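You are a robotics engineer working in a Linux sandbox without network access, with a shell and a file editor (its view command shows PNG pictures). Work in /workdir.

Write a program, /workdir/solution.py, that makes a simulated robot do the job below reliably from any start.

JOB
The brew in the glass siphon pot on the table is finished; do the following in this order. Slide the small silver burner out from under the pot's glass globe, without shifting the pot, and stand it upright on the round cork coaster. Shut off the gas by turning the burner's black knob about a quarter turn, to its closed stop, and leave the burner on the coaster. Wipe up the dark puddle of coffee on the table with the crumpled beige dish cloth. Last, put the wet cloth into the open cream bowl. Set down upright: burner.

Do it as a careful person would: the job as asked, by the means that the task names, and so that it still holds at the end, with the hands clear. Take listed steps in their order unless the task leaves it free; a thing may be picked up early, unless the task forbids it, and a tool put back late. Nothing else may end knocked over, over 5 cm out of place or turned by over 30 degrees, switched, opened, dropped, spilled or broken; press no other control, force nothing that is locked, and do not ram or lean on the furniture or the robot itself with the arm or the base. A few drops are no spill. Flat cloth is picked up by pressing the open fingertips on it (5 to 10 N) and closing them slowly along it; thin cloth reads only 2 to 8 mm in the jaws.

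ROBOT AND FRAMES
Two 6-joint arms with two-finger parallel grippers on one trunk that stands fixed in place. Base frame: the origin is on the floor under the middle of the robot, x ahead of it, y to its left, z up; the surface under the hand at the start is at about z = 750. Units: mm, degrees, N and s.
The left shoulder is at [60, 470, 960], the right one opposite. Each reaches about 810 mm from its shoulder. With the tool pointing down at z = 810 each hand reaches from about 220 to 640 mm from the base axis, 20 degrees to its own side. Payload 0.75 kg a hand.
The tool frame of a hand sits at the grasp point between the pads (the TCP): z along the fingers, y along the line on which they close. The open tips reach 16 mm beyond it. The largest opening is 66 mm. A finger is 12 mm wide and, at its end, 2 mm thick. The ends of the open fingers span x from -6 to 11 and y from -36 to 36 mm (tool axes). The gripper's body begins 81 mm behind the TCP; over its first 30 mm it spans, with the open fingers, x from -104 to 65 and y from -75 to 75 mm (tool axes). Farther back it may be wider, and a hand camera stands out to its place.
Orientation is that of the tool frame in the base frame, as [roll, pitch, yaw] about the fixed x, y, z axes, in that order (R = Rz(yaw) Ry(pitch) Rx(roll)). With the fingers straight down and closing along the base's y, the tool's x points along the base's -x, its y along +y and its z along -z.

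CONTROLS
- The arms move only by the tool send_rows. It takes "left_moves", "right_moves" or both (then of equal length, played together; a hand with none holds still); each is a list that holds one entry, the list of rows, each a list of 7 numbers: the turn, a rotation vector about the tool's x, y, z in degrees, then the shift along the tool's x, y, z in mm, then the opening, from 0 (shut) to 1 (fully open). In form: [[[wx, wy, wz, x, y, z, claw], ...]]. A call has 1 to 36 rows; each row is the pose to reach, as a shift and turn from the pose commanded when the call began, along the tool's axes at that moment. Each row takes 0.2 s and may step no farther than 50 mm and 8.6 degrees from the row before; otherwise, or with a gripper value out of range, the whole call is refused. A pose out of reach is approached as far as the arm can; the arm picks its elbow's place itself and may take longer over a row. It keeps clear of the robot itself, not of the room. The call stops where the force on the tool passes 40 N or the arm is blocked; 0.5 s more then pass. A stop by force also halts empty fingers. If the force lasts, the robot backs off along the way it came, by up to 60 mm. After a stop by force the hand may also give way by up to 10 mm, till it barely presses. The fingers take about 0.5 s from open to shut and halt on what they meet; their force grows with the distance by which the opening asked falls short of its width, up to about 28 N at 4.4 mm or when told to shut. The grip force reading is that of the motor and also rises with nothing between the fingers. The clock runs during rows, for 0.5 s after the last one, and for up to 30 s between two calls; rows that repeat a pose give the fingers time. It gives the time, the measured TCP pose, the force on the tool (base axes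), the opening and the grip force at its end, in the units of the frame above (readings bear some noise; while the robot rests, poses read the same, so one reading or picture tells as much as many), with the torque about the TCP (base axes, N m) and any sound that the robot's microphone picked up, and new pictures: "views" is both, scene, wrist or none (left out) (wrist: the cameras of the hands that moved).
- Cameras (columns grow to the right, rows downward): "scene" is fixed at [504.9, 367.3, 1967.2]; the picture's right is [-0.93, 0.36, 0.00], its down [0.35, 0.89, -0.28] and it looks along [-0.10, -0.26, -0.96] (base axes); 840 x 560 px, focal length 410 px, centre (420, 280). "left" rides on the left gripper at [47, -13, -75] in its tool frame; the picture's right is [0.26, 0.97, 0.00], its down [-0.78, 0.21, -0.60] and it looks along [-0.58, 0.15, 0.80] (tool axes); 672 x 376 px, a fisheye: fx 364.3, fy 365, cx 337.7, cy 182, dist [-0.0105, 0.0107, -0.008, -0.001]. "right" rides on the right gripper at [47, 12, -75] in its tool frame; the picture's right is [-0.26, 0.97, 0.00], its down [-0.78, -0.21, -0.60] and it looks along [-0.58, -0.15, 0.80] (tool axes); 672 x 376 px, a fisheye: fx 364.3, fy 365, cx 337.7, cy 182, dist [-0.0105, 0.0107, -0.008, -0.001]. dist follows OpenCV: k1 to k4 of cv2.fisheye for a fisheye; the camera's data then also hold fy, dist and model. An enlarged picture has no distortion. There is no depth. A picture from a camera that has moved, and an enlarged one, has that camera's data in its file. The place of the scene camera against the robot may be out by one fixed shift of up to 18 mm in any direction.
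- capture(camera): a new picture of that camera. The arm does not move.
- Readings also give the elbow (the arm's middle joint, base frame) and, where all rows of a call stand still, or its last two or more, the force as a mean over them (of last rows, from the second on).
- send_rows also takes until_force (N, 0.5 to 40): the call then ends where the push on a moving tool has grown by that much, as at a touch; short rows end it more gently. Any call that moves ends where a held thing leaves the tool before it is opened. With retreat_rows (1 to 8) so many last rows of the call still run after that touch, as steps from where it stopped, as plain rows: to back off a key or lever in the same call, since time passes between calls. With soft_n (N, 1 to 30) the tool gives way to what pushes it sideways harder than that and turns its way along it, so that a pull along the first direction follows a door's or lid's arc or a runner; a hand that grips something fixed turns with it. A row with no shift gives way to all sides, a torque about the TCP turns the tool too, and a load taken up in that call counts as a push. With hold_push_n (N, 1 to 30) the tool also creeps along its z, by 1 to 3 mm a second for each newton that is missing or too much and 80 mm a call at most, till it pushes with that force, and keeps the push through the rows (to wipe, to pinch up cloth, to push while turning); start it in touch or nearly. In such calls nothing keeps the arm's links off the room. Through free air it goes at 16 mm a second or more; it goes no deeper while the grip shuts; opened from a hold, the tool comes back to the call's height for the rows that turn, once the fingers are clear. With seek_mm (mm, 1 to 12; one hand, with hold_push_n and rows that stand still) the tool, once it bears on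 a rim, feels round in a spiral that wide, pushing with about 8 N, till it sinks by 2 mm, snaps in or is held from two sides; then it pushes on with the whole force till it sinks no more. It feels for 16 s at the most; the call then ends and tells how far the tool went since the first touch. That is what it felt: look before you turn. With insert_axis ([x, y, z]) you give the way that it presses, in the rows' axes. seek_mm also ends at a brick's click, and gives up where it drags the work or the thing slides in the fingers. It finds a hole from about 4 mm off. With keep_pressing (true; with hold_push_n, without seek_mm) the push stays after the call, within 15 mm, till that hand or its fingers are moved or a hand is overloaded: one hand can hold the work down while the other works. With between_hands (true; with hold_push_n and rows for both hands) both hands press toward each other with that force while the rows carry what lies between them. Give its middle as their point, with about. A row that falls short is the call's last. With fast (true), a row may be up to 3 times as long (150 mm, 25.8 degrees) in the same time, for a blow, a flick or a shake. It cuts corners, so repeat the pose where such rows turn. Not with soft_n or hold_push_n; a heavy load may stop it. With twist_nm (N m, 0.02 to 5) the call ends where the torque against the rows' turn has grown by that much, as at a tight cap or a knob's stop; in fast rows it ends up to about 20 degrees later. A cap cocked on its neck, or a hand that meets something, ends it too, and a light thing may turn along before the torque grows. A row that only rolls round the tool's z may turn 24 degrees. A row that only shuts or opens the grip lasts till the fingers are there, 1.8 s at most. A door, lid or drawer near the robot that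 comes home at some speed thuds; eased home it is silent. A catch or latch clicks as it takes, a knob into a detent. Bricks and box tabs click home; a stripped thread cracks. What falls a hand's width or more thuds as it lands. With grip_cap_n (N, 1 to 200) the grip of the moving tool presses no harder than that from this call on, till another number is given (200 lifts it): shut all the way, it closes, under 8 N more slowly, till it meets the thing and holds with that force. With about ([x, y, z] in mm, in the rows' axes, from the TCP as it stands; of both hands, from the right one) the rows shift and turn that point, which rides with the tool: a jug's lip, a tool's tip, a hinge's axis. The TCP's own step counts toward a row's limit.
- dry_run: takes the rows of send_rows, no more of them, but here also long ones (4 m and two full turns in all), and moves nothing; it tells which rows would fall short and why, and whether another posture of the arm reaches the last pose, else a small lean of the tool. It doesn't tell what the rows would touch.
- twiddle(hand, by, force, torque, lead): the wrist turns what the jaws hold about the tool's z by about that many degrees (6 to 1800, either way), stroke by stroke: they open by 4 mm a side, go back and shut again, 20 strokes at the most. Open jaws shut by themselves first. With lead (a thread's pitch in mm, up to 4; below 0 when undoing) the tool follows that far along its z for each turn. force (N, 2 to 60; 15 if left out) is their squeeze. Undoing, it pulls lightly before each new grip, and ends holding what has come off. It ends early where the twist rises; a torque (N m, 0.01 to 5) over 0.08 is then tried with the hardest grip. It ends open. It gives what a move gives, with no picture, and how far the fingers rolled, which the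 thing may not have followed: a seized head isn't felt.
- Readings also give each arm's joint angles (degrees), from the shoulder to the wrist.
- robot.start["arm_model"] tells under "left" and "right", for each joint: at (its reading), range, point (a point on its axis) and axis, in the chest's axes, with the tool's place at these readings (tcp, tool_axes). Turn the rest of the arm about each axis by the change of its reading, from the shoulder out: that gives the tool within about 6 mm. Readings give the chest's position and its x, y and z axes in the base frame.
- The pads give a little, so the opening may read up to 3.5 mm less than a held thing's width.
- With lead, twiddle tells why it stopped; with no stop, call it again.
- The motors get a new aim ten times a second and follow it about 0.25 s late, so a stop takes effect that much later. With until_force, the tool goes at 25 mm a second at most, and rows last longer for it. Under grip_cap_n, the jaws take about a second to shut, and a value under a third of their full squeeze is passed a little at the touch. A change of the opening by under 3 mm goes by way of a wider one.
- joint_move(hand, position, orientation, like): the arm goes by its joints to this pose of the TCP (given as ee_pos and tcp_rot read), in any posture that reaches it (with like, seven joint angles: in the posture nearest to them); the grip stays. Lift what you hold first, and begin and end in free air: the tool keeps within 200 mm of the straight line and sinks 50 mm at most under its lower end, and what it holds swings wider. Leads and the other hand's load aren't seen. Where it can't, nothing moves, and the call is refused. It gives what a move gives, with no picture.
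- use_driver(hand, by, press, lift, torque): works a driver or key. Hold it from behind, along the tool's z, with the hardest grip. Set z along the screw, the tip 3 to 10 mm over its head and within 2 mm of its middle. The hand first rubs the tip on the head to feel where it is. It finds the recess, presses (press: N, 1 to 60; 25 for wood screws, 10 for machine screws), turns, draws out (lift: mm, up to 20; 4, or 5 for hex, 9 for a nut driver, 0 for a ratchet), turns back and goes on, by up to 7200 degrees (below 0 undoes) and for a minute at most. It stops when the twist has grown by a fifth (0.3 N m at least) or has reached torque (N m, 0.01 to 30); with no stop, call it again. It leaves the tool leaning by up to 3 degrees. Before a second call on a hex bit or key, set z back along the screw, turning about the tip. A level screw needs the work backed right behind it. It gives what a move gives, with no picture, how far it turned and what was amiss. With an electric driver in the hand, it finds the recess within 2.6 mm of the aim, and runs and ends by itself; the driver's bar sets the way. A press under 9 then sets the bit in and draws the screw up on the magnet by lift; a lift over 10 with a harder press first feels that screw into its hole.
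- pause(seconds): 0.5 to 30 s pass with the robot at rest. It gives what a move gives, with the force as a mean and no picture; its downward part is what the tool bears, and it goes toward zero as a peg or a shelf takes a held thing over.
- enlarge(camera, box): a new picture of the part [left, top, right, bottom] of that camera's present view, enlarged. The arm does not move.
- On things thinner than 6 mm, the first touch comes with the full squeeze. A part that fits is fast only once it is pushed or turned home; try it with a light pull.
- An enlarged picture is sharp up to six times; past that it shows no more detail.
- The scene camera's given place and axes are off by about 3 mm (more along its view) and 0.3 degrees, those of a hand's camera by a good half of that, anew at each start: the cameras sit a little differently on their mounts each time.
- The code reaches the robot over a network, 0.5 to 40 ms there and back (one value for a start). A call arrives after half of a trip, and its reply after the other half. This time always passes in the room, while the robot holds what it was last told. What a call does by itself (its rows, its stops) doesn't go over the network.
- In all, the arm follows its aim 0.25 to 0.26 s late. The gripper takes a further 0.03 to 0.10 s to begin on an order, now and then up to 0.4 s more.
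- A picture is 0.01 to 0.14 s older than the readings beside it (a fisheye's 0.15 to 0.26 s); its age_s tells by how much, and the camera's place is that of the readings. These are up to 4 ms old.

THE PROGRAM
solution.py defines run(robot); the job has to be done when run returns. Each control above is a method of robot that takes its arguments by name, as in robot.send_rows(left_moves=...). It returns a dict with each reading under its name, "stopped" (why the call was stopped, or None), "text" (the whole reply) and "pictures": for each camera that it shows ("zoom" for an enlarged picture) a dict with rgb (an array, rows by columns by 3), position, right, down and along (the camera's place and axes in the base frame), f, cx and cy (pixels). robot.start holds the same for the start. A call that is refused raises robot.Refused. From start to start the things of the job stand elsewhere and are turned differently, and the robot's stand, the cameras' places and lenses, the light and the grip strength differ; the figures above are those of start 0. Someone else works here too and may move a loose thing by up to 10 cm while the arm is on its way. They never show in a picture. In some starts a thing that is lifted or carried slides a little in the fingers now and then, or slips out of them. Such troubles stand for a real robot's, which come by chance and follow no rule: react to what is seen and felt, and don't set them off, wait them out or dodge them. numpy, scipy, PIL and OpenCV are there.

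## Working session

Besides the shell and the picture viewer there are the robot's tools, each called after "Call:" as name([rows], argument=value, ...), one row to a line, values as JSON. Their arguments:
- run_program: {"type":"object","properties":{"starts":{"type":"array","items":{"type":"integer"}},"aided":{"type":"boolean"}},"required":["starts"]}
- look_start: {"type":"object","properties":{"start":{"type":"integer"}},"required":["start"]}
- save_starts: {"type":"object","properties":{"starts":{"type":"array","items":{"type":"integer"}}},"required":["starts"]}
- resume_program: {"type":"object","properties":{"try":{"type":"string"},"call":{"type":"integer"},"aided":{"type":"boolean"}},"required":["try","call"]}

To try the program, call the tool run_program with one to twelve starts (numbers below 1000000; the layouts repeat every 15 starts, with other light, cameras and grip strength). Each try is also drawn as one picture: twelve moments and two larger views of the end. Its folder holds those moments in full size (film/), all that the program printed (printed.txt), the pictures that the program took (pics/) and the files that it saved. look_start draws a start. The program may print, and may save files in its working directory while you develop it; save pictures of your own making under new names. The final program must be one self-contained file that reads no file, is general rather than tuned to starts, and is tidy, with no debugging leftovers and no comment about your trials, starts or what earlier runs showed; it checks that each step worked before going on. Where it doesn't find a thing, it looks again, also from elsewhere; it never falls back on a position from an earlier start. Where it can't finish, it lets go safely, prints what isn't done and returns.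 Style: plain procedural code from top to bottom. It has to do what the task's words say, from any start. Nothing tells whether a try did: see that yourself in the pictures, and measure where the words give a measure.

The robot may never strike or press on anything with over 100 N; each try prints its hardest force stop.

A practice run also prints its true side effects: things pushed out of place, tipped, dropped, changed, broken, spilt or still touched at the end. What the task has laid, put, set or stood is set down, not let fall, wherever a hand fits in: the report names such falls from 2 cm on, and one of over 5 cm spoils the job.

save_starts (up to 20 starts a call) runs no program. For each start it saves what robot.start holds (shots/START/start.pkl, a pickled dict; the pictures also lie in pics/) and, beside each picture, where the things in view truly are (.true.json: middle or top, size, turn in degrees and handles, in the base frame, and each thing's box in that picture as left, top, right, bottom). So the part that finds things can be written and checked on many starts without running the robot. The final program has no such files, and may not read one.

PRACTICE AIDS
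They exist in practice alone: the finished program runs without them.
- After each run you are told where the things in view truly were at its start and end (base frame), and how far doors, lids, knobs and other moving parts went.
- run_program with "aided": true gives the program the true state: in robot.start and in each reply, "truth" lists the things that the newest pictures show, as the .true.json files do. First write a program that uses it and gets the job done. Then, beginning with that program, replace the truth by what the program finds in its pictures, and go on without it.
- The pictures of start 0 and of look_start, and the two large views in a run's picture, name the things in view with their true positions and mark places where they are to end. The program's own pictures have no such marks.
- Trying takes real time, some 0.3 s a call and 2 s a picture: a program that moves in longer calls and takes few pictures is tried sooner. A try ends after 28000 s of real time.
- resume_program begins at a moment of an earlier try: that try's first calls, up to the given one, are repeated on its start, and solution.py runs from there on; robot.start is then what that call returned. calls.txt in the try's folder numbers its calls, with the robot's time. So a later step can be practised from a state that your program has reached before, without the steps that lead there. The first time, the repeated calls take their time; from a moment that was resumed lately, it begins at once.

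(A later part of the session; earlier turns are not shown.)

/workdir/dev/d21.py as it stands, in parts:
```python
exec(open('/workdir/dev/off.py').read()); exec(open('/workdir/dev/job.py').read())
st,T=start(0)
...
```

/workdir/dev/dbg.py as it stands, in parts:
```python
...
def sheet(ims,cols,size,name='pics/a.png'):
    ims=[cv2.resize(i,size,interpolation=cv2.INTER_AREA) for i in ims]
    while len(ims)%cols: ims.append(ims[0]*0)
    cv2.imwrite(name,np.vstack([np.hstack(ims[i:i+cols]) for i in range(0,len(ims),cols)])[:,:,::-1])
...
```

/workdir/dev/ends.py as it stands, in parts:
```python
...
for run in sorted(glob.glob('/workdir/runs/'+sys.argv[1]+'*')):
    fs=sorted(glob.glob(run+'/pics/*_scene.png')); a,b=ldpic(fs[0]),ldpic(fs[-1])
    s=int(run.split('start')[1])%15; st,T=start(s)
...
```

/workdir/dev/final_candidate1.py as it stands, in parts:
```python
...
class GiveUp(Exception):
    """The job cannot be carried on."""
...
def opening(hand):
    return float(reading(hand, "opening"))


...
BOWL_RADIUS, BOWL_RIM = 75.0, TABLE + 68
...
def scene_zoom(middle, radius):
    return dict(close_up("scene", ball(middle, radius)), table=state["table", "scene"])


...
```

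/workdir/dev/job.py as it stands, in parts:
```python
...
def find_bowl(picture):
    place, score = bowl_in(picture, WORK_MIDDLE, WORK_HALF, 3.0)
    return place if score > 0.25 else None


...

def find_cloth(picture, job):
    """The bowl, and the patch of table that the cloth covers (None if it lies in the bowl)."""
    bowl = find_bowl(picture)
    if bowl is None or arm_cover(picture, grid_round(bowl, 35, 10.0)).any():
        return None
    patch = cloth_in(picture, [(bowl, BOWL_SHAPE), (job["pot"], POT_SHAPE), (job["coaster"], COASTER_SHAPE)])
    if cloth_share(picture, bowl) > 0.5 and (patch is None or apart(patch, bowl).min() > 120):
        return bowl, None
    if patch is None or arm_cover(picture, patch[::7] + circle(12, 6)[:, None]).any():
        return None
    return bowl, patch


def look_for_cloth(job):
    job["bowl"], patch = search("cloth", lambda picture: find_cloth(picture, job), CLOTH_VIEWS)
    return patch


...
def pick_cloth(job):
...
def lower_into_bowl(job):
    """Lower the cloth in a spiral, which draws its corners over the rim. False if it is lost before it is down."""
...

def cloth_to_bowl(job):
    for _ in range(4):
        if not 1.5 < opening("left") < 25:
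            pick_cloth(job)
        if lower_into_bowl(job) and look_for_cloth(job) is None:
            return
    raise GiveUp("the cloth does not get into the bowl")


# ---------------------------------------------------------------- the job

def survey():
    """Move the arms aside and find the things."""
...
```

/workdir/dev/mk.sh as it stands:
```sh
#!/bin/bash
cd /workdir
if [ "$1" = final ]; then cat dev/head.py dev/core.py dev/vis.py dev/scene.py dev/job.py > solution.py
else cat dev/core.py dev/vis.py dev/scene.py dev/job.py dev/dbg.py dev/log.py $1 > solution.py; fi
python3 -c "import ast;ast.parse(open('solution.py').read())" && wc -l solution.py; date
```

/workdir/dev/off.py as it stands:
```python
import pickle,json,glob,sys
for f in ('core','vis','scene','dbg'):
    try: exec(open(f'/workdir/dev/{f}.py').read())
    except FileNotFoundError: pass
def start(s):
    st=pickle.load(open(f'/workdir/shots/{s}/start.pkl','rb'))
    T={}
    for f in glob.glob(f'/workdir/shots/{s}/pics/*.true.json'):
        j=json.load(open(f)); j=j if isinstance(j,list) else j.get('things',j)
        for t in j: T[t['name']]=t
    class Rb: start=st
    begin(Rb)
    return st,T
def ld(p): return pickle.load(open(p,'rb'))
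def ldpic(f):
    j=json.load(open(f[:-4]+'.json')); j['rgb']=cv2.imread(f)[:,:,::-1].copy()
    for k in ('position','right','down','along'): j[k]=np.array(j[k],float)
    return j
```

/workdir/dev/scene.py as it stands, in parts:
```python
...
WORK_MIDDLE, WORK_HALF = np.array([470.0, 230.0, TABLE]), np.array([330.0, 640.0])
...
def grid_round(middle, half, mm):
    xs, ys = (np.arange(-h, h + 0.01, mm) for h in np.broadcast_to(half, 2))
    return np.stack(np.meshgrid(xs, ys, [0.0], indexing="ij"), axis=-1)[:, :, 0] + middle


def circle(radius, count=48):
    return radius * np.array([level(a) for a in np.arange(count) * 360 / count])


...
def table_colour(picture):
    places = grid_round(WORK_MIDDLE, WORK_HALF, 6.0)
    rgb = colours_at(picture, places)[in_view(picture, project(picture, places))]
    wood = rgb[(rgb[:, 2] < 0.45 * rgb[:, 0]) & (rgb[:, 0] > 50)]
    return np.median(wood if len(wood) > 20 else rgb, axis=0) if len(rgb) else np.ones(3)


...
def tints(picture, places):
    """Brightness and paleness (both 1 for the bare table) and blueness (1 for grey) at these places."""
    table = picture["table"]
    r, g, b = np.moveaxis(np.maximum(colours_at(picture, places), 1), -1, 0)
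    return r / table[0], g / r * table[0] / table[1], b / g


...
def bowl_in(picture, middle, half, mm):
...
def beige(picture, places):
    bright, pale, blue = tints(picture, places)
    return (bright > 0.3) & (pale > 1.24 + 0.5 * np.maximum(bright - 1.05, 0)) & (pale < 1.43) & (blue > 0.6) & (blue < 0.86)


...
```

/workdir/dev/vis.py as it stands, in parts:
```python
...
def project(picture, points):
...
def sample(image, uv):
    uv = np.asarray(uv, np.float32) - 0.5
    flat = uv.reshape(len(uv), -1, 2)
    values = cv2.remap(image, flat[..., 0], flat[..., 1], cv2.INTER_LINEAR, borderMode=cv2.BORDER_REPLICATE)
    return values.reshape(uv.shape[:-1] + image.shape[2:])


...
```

View /workdir/pics/a.png

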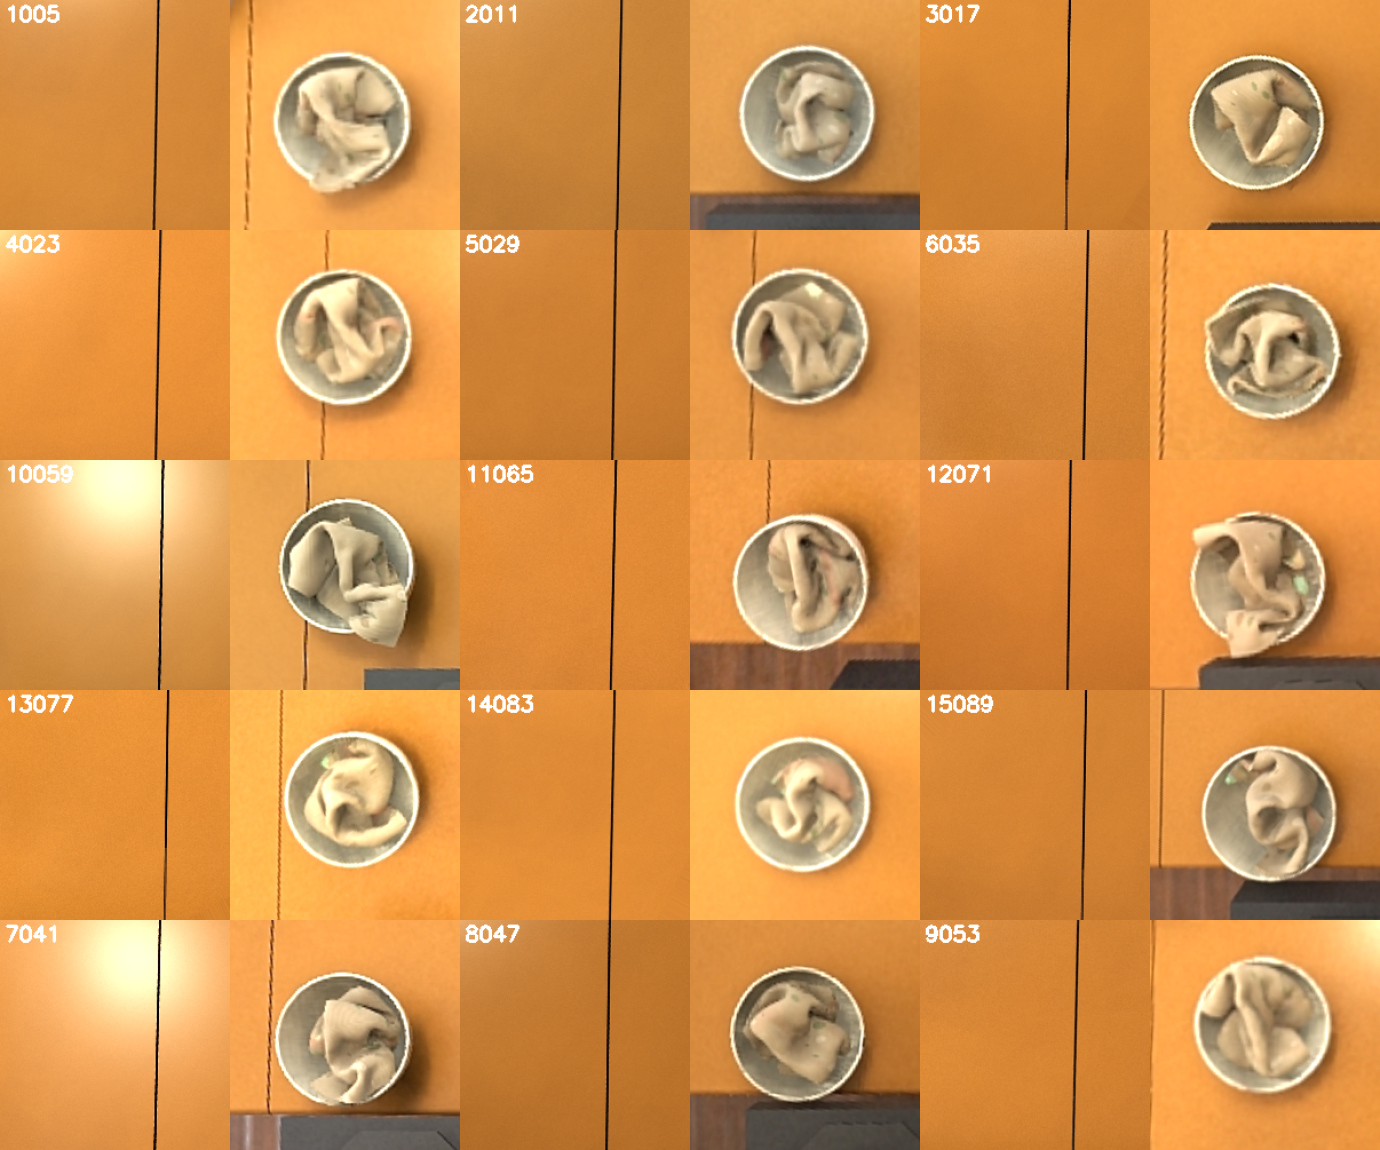

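```bash
cd /workdir; cat > dev/d22.py <<'E'
exec(open('/workdir/dev/off.py').read())
def overhang(picture, bowl):
    ring = [bowl + circle(radius, 96) for radius in (82, 87, 135)]
    bright,pale,blue = tints(picture, np.array(ring))
    over = beige(picture, np.array(ring[:2])).all(axis=0) & (pale[:2].min(axis=0) > np.minimum(pale[2],1.3) + 0.12)
    return over.sum(), beige(picture, np.array(ring[:2])).all(axis=0).sum(), beige(picture, np.array(ring[:1])).sum()
ims=[]
for run in sorted(glob.glob('/workdir/runs/02[4-9]*')):
    fs=sorted(glob.glob(run+'/pics/*_scene.png')); b=ldpic(fs[-1]); b['table']=table_colour(b)
    bowl,sc=bowl_in(b,WORK_MIDDLE,WORK_HALF,3.0)
    o=overhang(b,bowl)
    im=sample(b['rgb'],project(b,grid_round(bowl,120,1.5)))[::-1,::-1].astype(np.float32)
    im=np.ascontiguousarray(np.clip(im*1.25,0,255).astype(np.uint8))
    cv2.putText(im,run.split('start')[1],(2,14),0,0.5,(255,255,255),1); cv2.putText(im,'%d %d %d'%o,(2,155),0,0.55,(255,255,255),2); ims.append(im)
sheet(ims,8,(160,160),'/workdir/pics/a.png')
E
python3 dev/d22.py
```

```text
(no output)
```

View /workdir/pics/a.png

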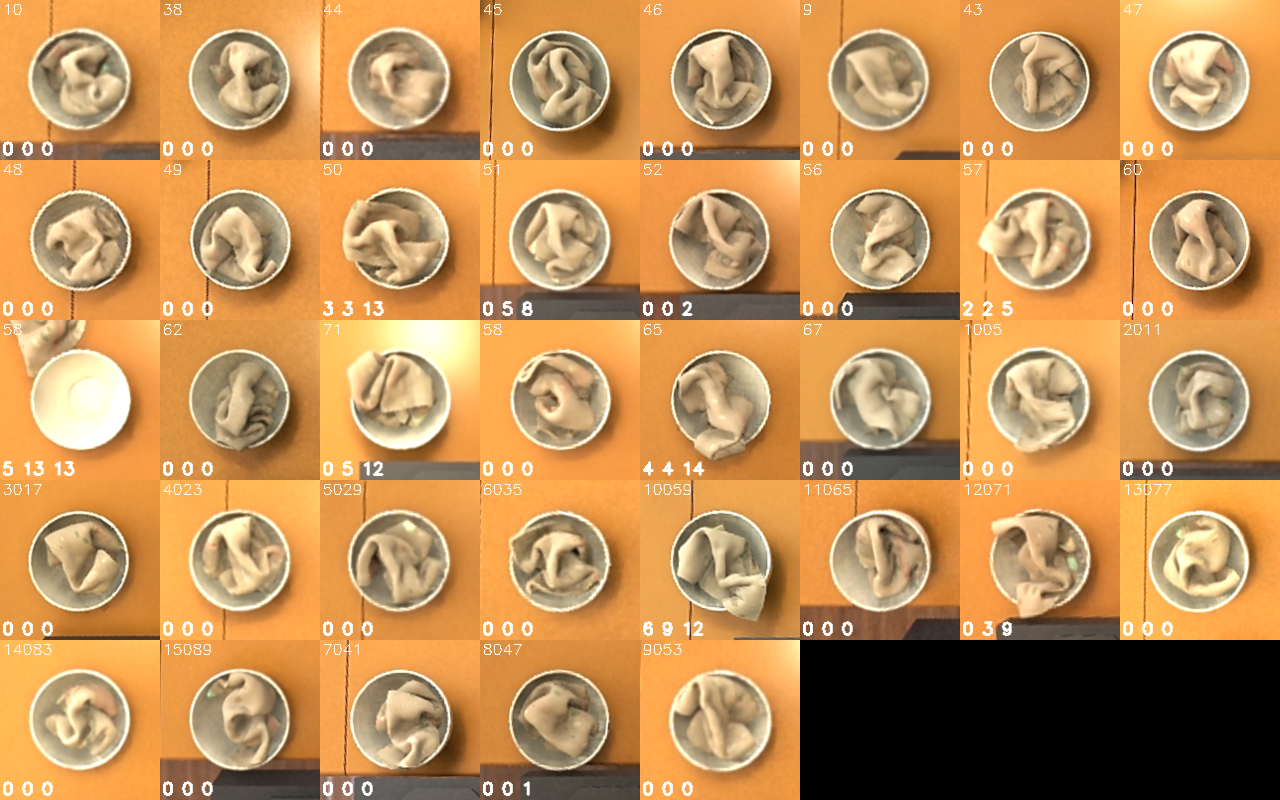

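```bash
cd /workdir; python3 - <<'E'
s=open('dev/job.py').read()
old=s[s.index("def cloth_to_bowl"):s.index("# ---------------------------------------------------------------- the job")]
new='''def cloth_to_bowl(job):
    """Put the cloth into the bowl, and do it over if it ends outside or, at first, with a corner over the rim."""
    for attempt in range(5):
        if not 1.5 < opening("left") < 25:
            pick_cloth(job)
        if lower_into_bowl(job) and look_for_cloth(job) is None:
            if attempt > 1 or not hangs_over(scene_zoom(job["bowl"], 130), job["bowl"]):
                return
    raise GiveUp("the cloth does not get into the bowl")


'''
s=s.replace(old,new)
s=s.replace('''def find_cloth(picture, job):''','''def hangs_over(picture, bowl):
    """Whether cloth shows more than a centimetre outside the bowl's rim."""
    places = np.array([bowl + circle(BOWL_RADIUS + out, 96) for out in (7, 12)])
    return (beige(picture, places) & (tints(picture, places)[0] > 0.65)).all(axis=0).sum() > 2


def find_cloth(picture, job):''')
open('dev/job.py','w').write(s)
E
cat > dev/d23.py <<'E'
exec(open('/workdir/dev/off.py').read()); exec(open('/workdir/dev/job.py').read())
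for run in sorted(glob.glob('/workdir/runs/02[4-9]*')):
    fs=sorted(glob.glob(run+'/pics/*_scene.png')); b=ldpic(fs[-1]); b['table']=table_colour(b)
    if hangs_over(b,find_bowl(b)): print(run[-14:])
E
python3 dev/d23.py; dev/mk.sh final; cp solution.py dev/final_candidate2.py; md5sum solution.py; diff dev/final_candidate1.py solution.py
```

```text
ns/025_start50
ns/026_start58
ns/026_start71
ns/027_start65
029_start10059
029_start12071
1553 solution.py
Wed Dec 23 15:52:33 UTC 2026
fe3a93813d96d27062fdb34b7a82cd3a  solution.py
1352a1353,1358
> def hangs_over(picture, bowl):
>     """Whether cloth shows more than a centimetre outside the bowl's rim."""
>     places = np.array([bowl + circle(BOWL_RADIUS + out, 96) for out in (7, 12)])
>     return (beige(picture, places) & (tints(picture, places)[0] > 0.65)).all(axis=0).sum() > 2
> 
> 
1486c1492,1493
<     for _ in range(4):
---
>     """Put the cloth into the bowl, and do it over if it ends outside or, at first, with a corner over the rim."""
>     for attempt in range(5):
1490c1497,1498
<             return
---
>             if attempt > 1 or not hangs_over(scene_zoom(job["bowl"], 130), job["bowl"]):
>                 return
```

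Call:
run_program(starts=[20109,21116,22122,23120,24135,25141,26147,27153])

```text
start 20109: the program ran to its end; ended at 510 s after 300 calls; force stops 0; side effects: none; picture: runs/030_start20109/film.png
truly, at the start (base frame, mm): butane burner middle [530.0, 30.0, 792.0], turned -180.0 degrees; coaster middle [276.0, -69.0, 753.0], turned -69.0 degrees; gas knob middle [530.0, 67.0, 789.0], turned to 90.0 degrees (shut 0.0, open 120.0); beige dish cloth middle [496.0, 389.0, 761.0], its own corners [[521.0, 366.0, 753.0], [459.0, 255.0, 754.0], [369.0, 473.0, 754.0], [605.0, 488.0, 755.0]], 68% lying open; cream waste bowl middle [293.0, 630.0, 784.0], turned -152.0 degrees; glass brewing chamber middle [530.0, 30.0, 979.0], turned 180.0 degrees; paper towel middle [421.0, -233.0, 753.0], its own corners [[538.0, -204.0, 752.0], [342.0, -155.0, 760.0], [311.0, -265.0, 751.0], [514.0, -315.0, 751.0]], 93% lying open; bamboo stirring paddle middle [477.0, -246.0, 772.0], turned 142.0 degrees; black chamber stand middle [438.0, -264.0, 786.0], turned -180.0 degrees; glass siphon pot middle [554.0, 30.0, 850.0], turned 180.0 degrees; black coffee scoop middle [370.0, -330.0, 756.0], turned 142.0 degrees; smoked plastic grounds cup middle [259.0, -321.0, 778.0], turned 172.0 degrees
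truly, at the end (base frame, mm): butane burner middle [273.0, -79.0, 798.0], turned 164.0 degrees; coaster middle [272.0, -77.0, 753.0], turned -68.0 degrees; gas knob middle [283.0, -43.0, 795.0], turned to 0.0 degrees (shut 0.0, open 120.0); beige dish cloth middle [290.0, 632.0, 793.0], its own corners [[293.0, 618.0, 769.0], [280.0, 616.0, 765.0], [282.0, 622.0, 761.0], [279.0, 637.0, 762.0]], 17% lying open; cream waste bowl middle [293.0, 630.0, 784.0], turned -152.0 degrees; black chamber stand middle [438.0, -264.0, 786.0], turned -180.0 degrees; black coffee scoop middle [370.0, -330.0, 756.0], turned 142.0 degrees; bamboo stirring paddle middle [477.0, -246.0, 772.0], turned 142.0 degrees; paper towel middle [421.0, -233.0, 753.0], its own corners [[538.0, -204.0, 752.0], [342.0, -155.0, 760.0], [311.0, -265.0, 751.0], [514.0, -315.0, 751.0]], 93% lying open; smoked plastic grounds cup middle [259.0, -321.0, 778.0], turned 172.0 degrees; igniter button middle [264.0, -110.0, 801.0], slid to -0.0 (shut 0.0, open 4.0); glass brewing chamber middle [530.0, 30.0, 979.0], turned 180.0 degrees
truly, parts that move: gas knob turns from 0 (shut) to 120 (open) degrees: 90 at the start, -0 to 90 on the way, 0 at the end; igniter button slides from 0 (shut) to 4 (open) mm: -0 at the start, -0 to -0 on the way, -0 at the end
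The job is done.

start 21116: the program ran to its end; ended at 408 s after 249 calls; force stops 0; side effects: none; picture: runs/030_start21116/film.png
truly, at the start (base frame, mm): butane burner middle [530.0, 30.0, 792.0], turned -180.0 degrees; coaster middle [221.0, -117.0, 753.0], turned -28.0 degrees; gas knob middle [530.0, 67.0, 789.0], turned to 90.0 degrees (shut 0.0, open 120.0); beige dish cloth middle [496.0, 389.0, 761.0], its own corners [[521.0, 366.0, 753.0], [459.0, 255.0, 754.0], [369.0, 473.0, 754.0], [605.0, 488.0, 755.0]], 68% lying open; cream waste bowl middle [272.0, 542.0, 784.0], turned 65.0 degrees; glass brewing chamber middle [530.0, 30.0, 979.0], turned 180.0 degrees; paper towel middle [421.0, -233.0, 753.0], its own corners [[538.0, -204.0, 752.0], [342.0, -155.0, 760.0], [311.0, -265.0, 751.0], [514.0, -315.0, 751.0]], 93% lying open; bamboo stirring paddle middle [477.0, -246.0, 772.0], turned 142.0 degrees; black chamber stand middle [438.0, -264.0, 786.0], turned -180.0 degrees; igniter button middle [530.0, -3.0, 795.0], slid to -0.0 (shut 0.0, open 4.0); glass siphon pot middle [554.0, 30.0, 850.0], turned 180.0 degrees; black coffee scoop middle [370.0, -330.0, 756.0], turned 142.0 degrees; smoked plastic grounds cup middle [259.0, -321.0, 778.0], turned 172.0 degrees
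truly, at the end (base frame, mm): butane burner middle [224.0, -126.0, 798.0], turned 149.0 degrees; coaster middle [217.0, -121.0, 753.0], turned -29.0 degrees; gas knob middle [243.0, -93.0, 795.0], turned to 0.0 degrees (shut 0.0, open 120.0); beige dish cloth middle [272.0, 541.0, 790.0], its own corners [[302.0, 531.0, 761.0], [245.0, 548.0, 760.0], [247.0, 518.0, 764.0], [294.0, 569.0, 764.0]], 16% lying open; cream waste bowl middle [272.0, 542.0, 784.0], turned 66.0 degrees; black chamber stand middle [438.0, -264.0, 786.0], turned -180.0 degrees; black coffee scoop middle [370.0, -330.0, 756.0], turned 142.0 degrees; bamboo stirring paddle middle [477.0, -246.0, 772.0], turned 142.0 degrees; paper towel middle [421.0, -233.0, 753.0], its own corners [[538.0, -204.0, 752.0], [342.0, -155.0, 760.0], [311.0, -265.0, 751.0], [514.0, -315.0, 751.0]], 93% lying open; smoked plastic grounds cup middle [259.0, -321.0, 778.0], turned 172.0 degrees; igniter button middle [207.0, -154.0, 801.0], slid to -0.0 (shut 0.0, open 4.0); glass brewing chamber middle [530.0, 30.0, 979.0], turned 180.0 degrees
truly, parts that move: gas knob turns from 0 (shut) to 120 (open) degrees: 90 at the start, -0 to 90 on the way, 0 at the end; igniter button slides from 0 (shut) to 4 (open) mm: -0 at the start, -0 to -0 on the way, -0 at the end
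The job is done.

start 22122: the program ran to its end; ended at 366 s after 220 calls; force stops 0; side effects: none; picture: runs/030_start22122/film.png
truly, at the start (base frame, mm): butane burner middle [530.0, 30.0, 792.0], turned 180.0 degrees; coaster middle [236.0, -112.0, 753.0], turned 73.0 degrees; gas knob middle [530.0, 67.0, 789.0], turned to 90.0 degrees (shut 0.0, open 120.0); beige dish cloth middle [496.0, 388.0, 761.0], its own corners [[522.0, 366.0, 753.0], [460.0, 255.0, 754.0], [369.0, 473.0, 754.0], [605.0, 487.0, 755.0]], 68% lying open; cream waste bowl middle [358.0, 599.0, 784.0], turned 66.0 degrees; glass brewing chamber middle [530.0, 30.0, 979.0], turned 180.0 degrees; igniter button middle [530.0, -3.0, 795.0], slid to -0.0 (shut 0.0, open 4.0); glass siphon pot middle [554.0, 30.0, 850.0], turned 180.0 degrees; paper towel middle [421.0, -234.0, 753.0], its own corners [[538.0, -204.0, 752.0], [342.0, -155.0, 760.0], [310.0, -265.0, 751.0], [514.0, -315.0, 751.0]], 93% lying open; smoked plastic grounds cup middle [259.0, -321.0, 778.0], turned 172.0 degrees; black chamber stand middle [438.0, -264.0, 786.0], turned 180.0 degrees; bamboo stirring paddle middle [477.0, -246.0, 772.0], turned 142.0 degrees; black coffee scoop middle [370.0, -330.0, 756.0], turned 142.0 degrees
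truly, at the end (base frame, mm): butane burner middle [245.0, -115.0, 798.0], turned 148.0 degrees; coaster middle [235.0, -117.0, 753.0], turned 72.0 degrees; gas knob middle [265.0, -83.0, 795.0], turned to -0.0 degrees (shut 0.0, open 120.0); beige dish cloth middle [358.0, 609.0, 791.0], its own corners [[358.0, 625.0, 760.0], [343.0, 594.0, 761.0], [316.0, 616.0, 774.0], [364.0, 687.0, 828.0]], 18% lying open; cream waste bowl middle [358.0, 599.0, 784.0], turned 66.0 degrees; black chamber stand middle [438.0, -264.0, 786.0], turned 180.0 degrees; black coffee scoop middle [370.0, -330.0, 756.0], turned 142.0 degrees; bamboo stirring paddle middle [477.0, -246.0, 772.0], turned 142.0 degrees; paper towel middle [421.0, -234.0, 753.0], its own corners [[538.0, -204.0, 752.0], [342.0, -155.0, 760.0], [310.0, -265.0, 751.0], [514.0, -315.0, 751.0]], 93% lying open; smoked plastic grounds cup middle [259.0, -321.0, 778.0], turned 172.0 degrees; igniter button middle [227.0, -143.0, 801.0], slid to -0.0 (shut 0.0, open 4.0); glass brewing chamber middle [530.0, 30.0, 979.0], turned 180.0 degrees
truly, parts that move: gas knob turns from 0 (shut) to 120 (open) degrees: 90 at the start, -0 to 90 on the way, -0 at the end; igniter button slides from 0 (shut) to 4 (open) mm: -0 at the start, -0 to -0 on the way, -0 at the end
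The job is done.

start 23120: the program ran to its end; ended at 363 s after 221 calls; force stops 0; side effects: none; picture: runs/030_start23120/film.png
truly, at the start (base frame, mm): butane burner middle [580.0, 80.0, 792.0], turned -180.0 degrees; coaster middle [289.0, 31.0, 753.0], turned 161.0 degrees; gas knob middle [580.0, 117.0, 789.0], turned to 90.0 degrees (shut 0.0, open 120.0); beige dish cloth middle [546.0, 439.0, 761.0], its own corners [[571.0, 416.0, 753.0], [509.0, 305.0, 754.0], [419.0, 523.0, 754.0], [655.0, 538.0, 755.0]], 68% lying open; cream waste bowl middle [340.0, 602.0, 784.0], turned 67.0 degrees; glass brewing chamber middle [580.0, 80.0, 979.0], turned 180.0 degrees; glass siphon pot middle [604.0, 80.0, 850.0], turned 180.0 degrees; smoked plastic grounds cup middle [309.0, -271.0, 778.0], turned 172.0 degrees; igniter button middle [580.0, 47.0, 795.0], slid to -0.0 (shut 0.0, open 4.0); paper towel middle [471.0, -183.0, 753.0], its own corners [[588.0, -154.0, 752.0], [392.0, -105.0, 760.0], [361.0, -215.0, 751.0], [564.0, -265.0, 751.0]], 93% lying open; black coffee scoop middle [420.0, -280.0, 756.0], turned 142.0 degrees; black chamber stand middle [488.0, -214.0, 786.0], turned -180.0 degrees; bamboo stirring paddle middle [527.0, -196.0, 772.0], turned 142.0 degrees
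truly, at the end (base frame, mm): butane burner middle [294.0, 30.0, 798.0], turned 168.0 degrees; coaster middle [293.0, 32.0, 753.0], turned 159.0 degrees; gas knob middle [301.0, 67.0, 795.0], turned to 0.0 degrees (shut 0.0, open 120.0); beige dish cloth middle [345.0, 604.0, 792.0], its own corners [[341.0, 600.0, 760.0], [316.0, 601.0, 760.0], [267.0, 612.0, 832.0], [369.0, 603.0, 766.0]], 20% lying open; cream waste bowl middle [340.0, 602.0, 784.0], turned 67.0 degrees; black coffee scoop middle [420.0, -280.0, 756.0], turned 142.0 degrees; black chamber stand middle [488.0, -214.0, 786.0], turned -180.0 degrees; smoked plastic grounds cup middle [309.0, -271.0, 778.0], turned 172.0 degrees; bamboo stirring paddle middle [527.0, -196.0, 772.0], turned 142.0 degrees; igniter button middle [287.0, -2.0, 801.0], slid to -0.0 (shut 0.0, open 4.0); paper towel middle [471.0, -183.0, 753.0], its own corners [[588.0, -154.0, 752.0], [392.0, -105.0, 760.0], [361.0, -215.0, 751.0], [564.0, -265.0, 751.0]], 93% lying open
truly, parts that move: gas knob turns from 0 (shut) to 120 (open) degrees: 90 at the start, -0 to 90 on the way, 0 at the end; igniter button slides from 0 (shut) to 4 (open) mm: -0 at the start, -0 to -0 on the way, -0 at the end
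The job is done.

start 24135: the program ran to its end; ended at 310 s after 185 calls; force stops 0; side effects: none; picture: runs/030_start24135/film.png
truly, at the start (base frame, mm): butane burner middle [530.0, 30.0, 792.0], turned 180.0 degrees; coaster middle [347.0, -11.0, 753.0], turned -107.0 degrees; gas knob middle [530.0, 67.0, 789.0], turned to 90.0 degrees (shut 0.0, open 120.0); beige dish cloth middle [496.0, 388.0, 761.0], its own corners [[522.0, 366.0, 753.0], [460.0, 255.0, 754.0], [369.0, 473.0, 754.0], [605.0, 487.0, 755.0]], 68% lying open; cream waste bowl middle [405.0, 573.0, 784.0], turned 5.0 degrees; glass brewing chamber middle [530.0, 30.0, 979.0], turned 180.0 degrees; igniter button middle [530.0, -3.0, 795.0], slid to -0.0 (shut 0.0, open 4.0); glass siphon pot middle [554.0, 30.0, 850.0], turned 180.0 degrees; paper towel middle [421.0, -234.0, 753.0], its own corners [[538.0, -204.0, 752.0], [342.0, -155.0, 760.0], [310.0, -265.0, 751.0], [514.0, -315.0, 751.0]], 93% lying open; bamboo stirring paddle middle [477.0, -246.0, 772.0], turned 142.0 degrees; black chamber stand middle [438.0, -264.0, 786.0], turned 180.0 degrees; black coffee scoop middle [370.0, -330.0, 756.0], turned 142.0 degrees; smoked plastic grounds cup middle [259.0, -321.0, 778.0], turned 172.0 degrees
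truly, at the end (base frame, mm): butane burner middle [352.0, 0.0, 798.0], turned -164.0 degrees; coaster middle [348.0, -4.0, 753.0], turned -107.0 degrees; gas knob middle [342.0, 36.0, 795.0], turned to -0.0 degrees (shut 0.0, open 120.0); beige dish cloth middle [410.0, 567.0, 792.0], its own corners [[423.0, 540.0, 768.0], [382.0, 566.0, 760.0], [364.0, 546.0, 776.0], [406.0, 614.0, 770.0]], 18% lying open; cream waste bowl middle [405.0, 573.0, 784.0], turned 5.0 degrees; black chamber stand middle [438.0, -264.0, 786.0], turned 180.0 degrees; black coffee scoop middle [370.0, -330.0, 756.0], turned 142.0 degrees; bamboo stirring paddle middle [477.0, -246.0, 772.0], turned 142.0 degrees; paper towel middle [421.0, -234.0, 753.0], its own corners [[538.0, -204.0, 752.0], [342.0, -155.0, 760.0], [310.0, -265.0, 751.0], [514.0, -315.0, 751.0]], 93% lying open; smoked plastic grounds cup middle [259.0, -321.0, 778.0], turned 172.0 degrees; igniter button middle [362.0, -32.0, 801.0], slid to -0.0 (shut 0.0, open 4.0); glass brewing chamber middle [530.0, 30.0, 979.0], turned 180.0 degrees
truly, parts that move: gas knob turns from 0 (shut) to 120 (open) degrees: 90 at the start, -0 to 90 on the way, -0 at the end; igniter button slides from 0 (shut) to 4 (open) mm: -0 at the start, -0 to -0 on the way, -0 at the end
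The job is done.

start 25141: the program ran to its end; ended at 306 s after 185 calls; force stops 0; side effects: none; picture: runs/030_start25141/film.png
truly, at the start (base frame, mm): butane burner middle [580.0, -20.0, 792.0], turned -180.0 degrees; coaster middle [419.0, -97.0, 753.0], turned -51.0 degrees; gas knob middle [580.0, 17.0, 789.0], turned to 90.0 degrees (shut 0.0, open 120.0); beige dish cloth middle [546.0, 339.0, 761.0], its own corners [[571.0, 316.0, 753.0], [509.0, 205.0, 754.0], [419.0, 423.0, 754.0], [655.0, 438.0, 755.0]], 68% lying open; cream waste bowl middle [287.0, 493.0, 784.0], turned -166.0 degrees; glass brewing chamber middle [580.0, -20.0, 979.0], turned 180.0 degrees; igniter button middle [580.0, -53.0, 795.0], slid to -0.0 (shut 0.0, open 4.0); glass siphon pot middle [604.0, -20.0, 850.0], turned 180.0 degrees; paper towel middle [471.0, -283.0, 753.0], its own corners [[588.0, -254.0, 752.0], [392.0, -205.0, 760.0], [361.0, -315.0, 751.0], [564.0, -365.0, 751.0]], 93% lying open; bamboo stirring paddle middle [527.0, -296.0, 772.0], turned 142.0 degrees; black chamber stand middle [488.0, -314.0, 786.0], turned -180.0 degrees; smoked plastic grounds cup middle [309.0, -371.0, 778.0], turned 172.0 degrees; black coffee scoop middle [420.0, -380.0, 756.0], turned 142.0 degrees
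truly, at the end (base frame, mm): butane burner middle [413.0, -86.0, 798.0], turned -149.0 degrees; coaster middle [412.0, -91.0, 753.0], turned -52.0 degrees; gas knob middle [394.0, -54.0, 795.0], turned to -0.0 degrees (shut 0.0, open 120.0); beige dish cloth middle [289.0, 495.0, 788.0], its own corners [[313.0, 476.0, 761.0], [260.0, 487.0, 761.0], [276.0, 512.0, 760.0], [321.0, 518.0, 770.0]], 17% lying open; cream waste bowl middle [287.0, 493.0, 784.0], turned -166.0 degrees; black coffee scoop middle [420.0, -380.0, 756.0], turned 142.0 degrees; black chamber stand middle [488.0, -314.0, 786.0], turned -180.0 degrees; bamboo stirring paddle middle [527.0, -296.0, 772.0], turned 142.0 degrees; smoked plastic grounds cup middle [309.0, -371.0, 778.0], turned 172.0 degrees; paper towel middle [471.0, -283.0, 753.0], its own corners [[588.0, -254.0, 752.0], [392.0, -205.0, 760.0], [361.0, -315.0, 751.0], [564.0, -365.0, 751.0]], 93% lying open; igniter button middle [430.0, -114.0, 801.0], slid to -0.0 (shut 0.0, open 4.0); glass brewing chamber middle [580.0, -20.0, 979.0], turned 180.0 degrees
truly, parts that move: gas knob turns from 0 (shut) to 120 (open) degrees: 90 at the start, -0 to 90 on the way, -0 at the end; igniter button slides from 0 (shut) to 4 (open) mm: -0 at the start, -0 to -0 on the way, -0 at the end
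The job is done.

start 26147: the program ran to its end; ended at 314 s after 188 calls; force stops 0; side effects: none; picture: runs/030_start26147/film.png
truly, at the start (base frame, mm): butane burner middle [530.0, 30.0, 792.0], turned 180.0 degrees; coaster middle [389.0, 6.0, 753.0], turned -73.0 degrees; gas knob middle [530.0, 67.0, 789.0], turned to 90.0 degrees (shut 0.0, open 120.0); beige dish cloth middle [496.0, 388.0, 761.0], its own corners [[522.0, 366.0, 753.0], [460.0, 255.0, 754.0], [369.0, 473.0, 754.0], [605.0, 487.0, 755.0]], 68% lying open; cream waste bowl middle [302.0, 542.0, 784.0], turned 4.0 degrees; glass brewing chamber middle [530.0, 30.0, 979.0], turned 180.0 degrees; glass siphon pot middle [554.0, 30.0, 850.0], turned 180.0 degrees; igniter button middle [530.0, -3.0, 795.0], slid to -0.0 (shut 0.0, open 4.0); paper towel middle [421.0, -234.0, 753.0], its own corners [[538.0, -204.0, 752.0], [342.0, -155.0, 760.0], [310.0, -265.0, 751.0], [514.0, -315.0, 751.0]], 93% lying open; bamboo stirring paddle middle [477.0, -246.0, 772.0], turned 142.0 degrees; black chamber stand middle [438.0, -264.0, 786.0], turned 180.0 degrees; black coffee scoop middle [370.0, -330.0, 756.0], turned 142.0 degrees; smoked plastic grounds cup middle [259.0, -321.0, 778.0], turned 172.0 degrees
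truly, at the end (base frame, mm): butane burner middle [389.0, 11.0, 798.0], turned -147.0 degrees; coaster middle [391.0, 7.0, 753.0], turned -72.0 degrees; gas knob middle [369.0, 42.0, 795.0], turned to -0.0 degrees (shut 0.0, open 120.0); beige dish cloth middle [300.0, 552.0, 792.0], its own corners [[306.0, 539.0, 761.0], [295.0, 559.0, 761.0], [266.0, 574.0, 775.0], [309.0, 576.0, 764.0]], 16% lying open; cream waste bowl middle [302.0, 542.0, 784.0], turned 4.0 degrees; black chamber stand middle [438.0, -264.0, 786.0], turned 180.0 degrees; black coffee scoop middle [370.0, -330.0, 756.0], turned 142.0 degrees; bamboo stirring paddle middle [477.0, -246.0, 772.0], turned 142.0 degrees; paper towel middle [421.0, -234.0, 753.0], its own corners [[538.0, -204.0, 752.0], [342.0, -155.0, 760.0], [310.0, -265.0, 751.0], [514.0, -315.0, 751.0]], 93% lying open; smoked plastic grounds cup middle [259.0, -321.0, 778.0], turned 172.0 degrees; igniter button middle [407.0, -17.0, 801.0], slid to -0.0 (shut 0.0, open 4.0); glass brewing chamber middle [530.0, 30.0, 979.0], turned 180.0 degrees
truly, parts that move: gas knob turns from 0 (shut) to 120 (open) degrees: 90 at the start, -0 to 90 on the way, -0 at the end; igniter button slides from 0 (shut) to 4 (open) mm: -0 at the start, -0 to -0 on the way, -0 at the end
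The job is done.

start 27153: the program ran to its end; ended at 387 s after 239 calls; force stops 0; side effects: none; picture: runs/030_start27153/film.png
truly, at the start (base frame, mm): butane burner middle [530.0, 30.0, 792.0], turned 180.0 degrees; coaster middle [262.0, -79.0, 753.0], turned 7.0 degrees; beige dish cloth middle [496.0, 388.0, 761.0], its own corners [[522.0, 366.0, 753.0], [460.0, 255.0, 754.0], [369.0, 473.0, 754.0], [605.0, 487.0, 755.0]], 68% lying open; cream waste bowl middle [330.0, 669.0, 784.0], turned 87.0 degrees; glass brewing chamber middle [530.0, 30.0, 979.0], turned 180.0 degrees; igniter button middle [530.0, -3.0, 795.0], slid to -0.0 (shut 0.0, open 4.0); glass siphon pot middle [554.0, 30.0, 850.0], turned 180.0 degrees; paper towel middle [421.0, -234.0, 753.0], its own corners [[538.0, -204.0, 752.0], [342.0, -155.0, 760.0], [310.0, -265.0, 751.0], [514.0, -315.0, 751.0]], 93% lying open; bamboo stirring paddle middle [477.0, -246.0, 772.0], turned 142.0 degrees; black chamber stand middle [438.0, -264.0, 786.0], turned 180.0 degrees; black coffee scoop middle [370.0, -330.0, 756.0], turned 142.0 degrees; smoked plastic grounds cup middle [259.0, -321.0, 778.0], turned 172.0 degrees
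truly, at the end (base frame, mm): butane burner middle [259.0, -69.0, 798.0], turned 150.0 degrees; coaster middle [262.0, -76.0, 753.0], turned 8.0 degrees; gas knob middle [278.0, -36.0, 795.0], turned to -0.0 degrees (shut 0.0, open 120.0); beige dish cloth middle [335.0, 665.0, 792.0], its own corners [[358.0, 652.0, 760.0], [302.0, 653.0, 762.0], [290.0, 650.0, 773.0], [340.0, 698.0, 761.0]], 18% lying open; cream waste bowl middle [330.0, 669.0, 784.0], turned 87.0 degrees; black chamber stand middle [438.0, -264.0, 786.0], turned 180.0 degrees; black coffee scoop middle [370.0, -330.0, 756.0], turned 142.0 degrees; bamboo stirring paddle middle [477.0, -246.0, 772.0], turned 142.0 degrees; paper towel middle [421.0, -234.0, 753.0], its own corners [[538.0, -204.0, 752.0], [342.0, -155.0, 760.0], [310.0, -265.0, 751.0], [514.0, -315.0, 751.0]], 93% lying open; smoked plastic grounds cup middle [259.0, -321.0, 778.0], turned 172.0 degrees; igniter button middle [243.0, -97.0, 801.0], slid to -0.0 (shut 0.0, open 4.0); glass brewing chamber middle [530.0, 30.0, 979.0], turned 180.0 degrees
truly, parts that move: igniter button slides from 0 (shut) to 4 (open) mm: -0 at the start, -0 to -0 on the way, -0 at the end; gas knob turns from 0 (shut) to 120 (open) degrees: 90 at the start, -0 to 90 on the way, -0 at the end
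The job is done.
```

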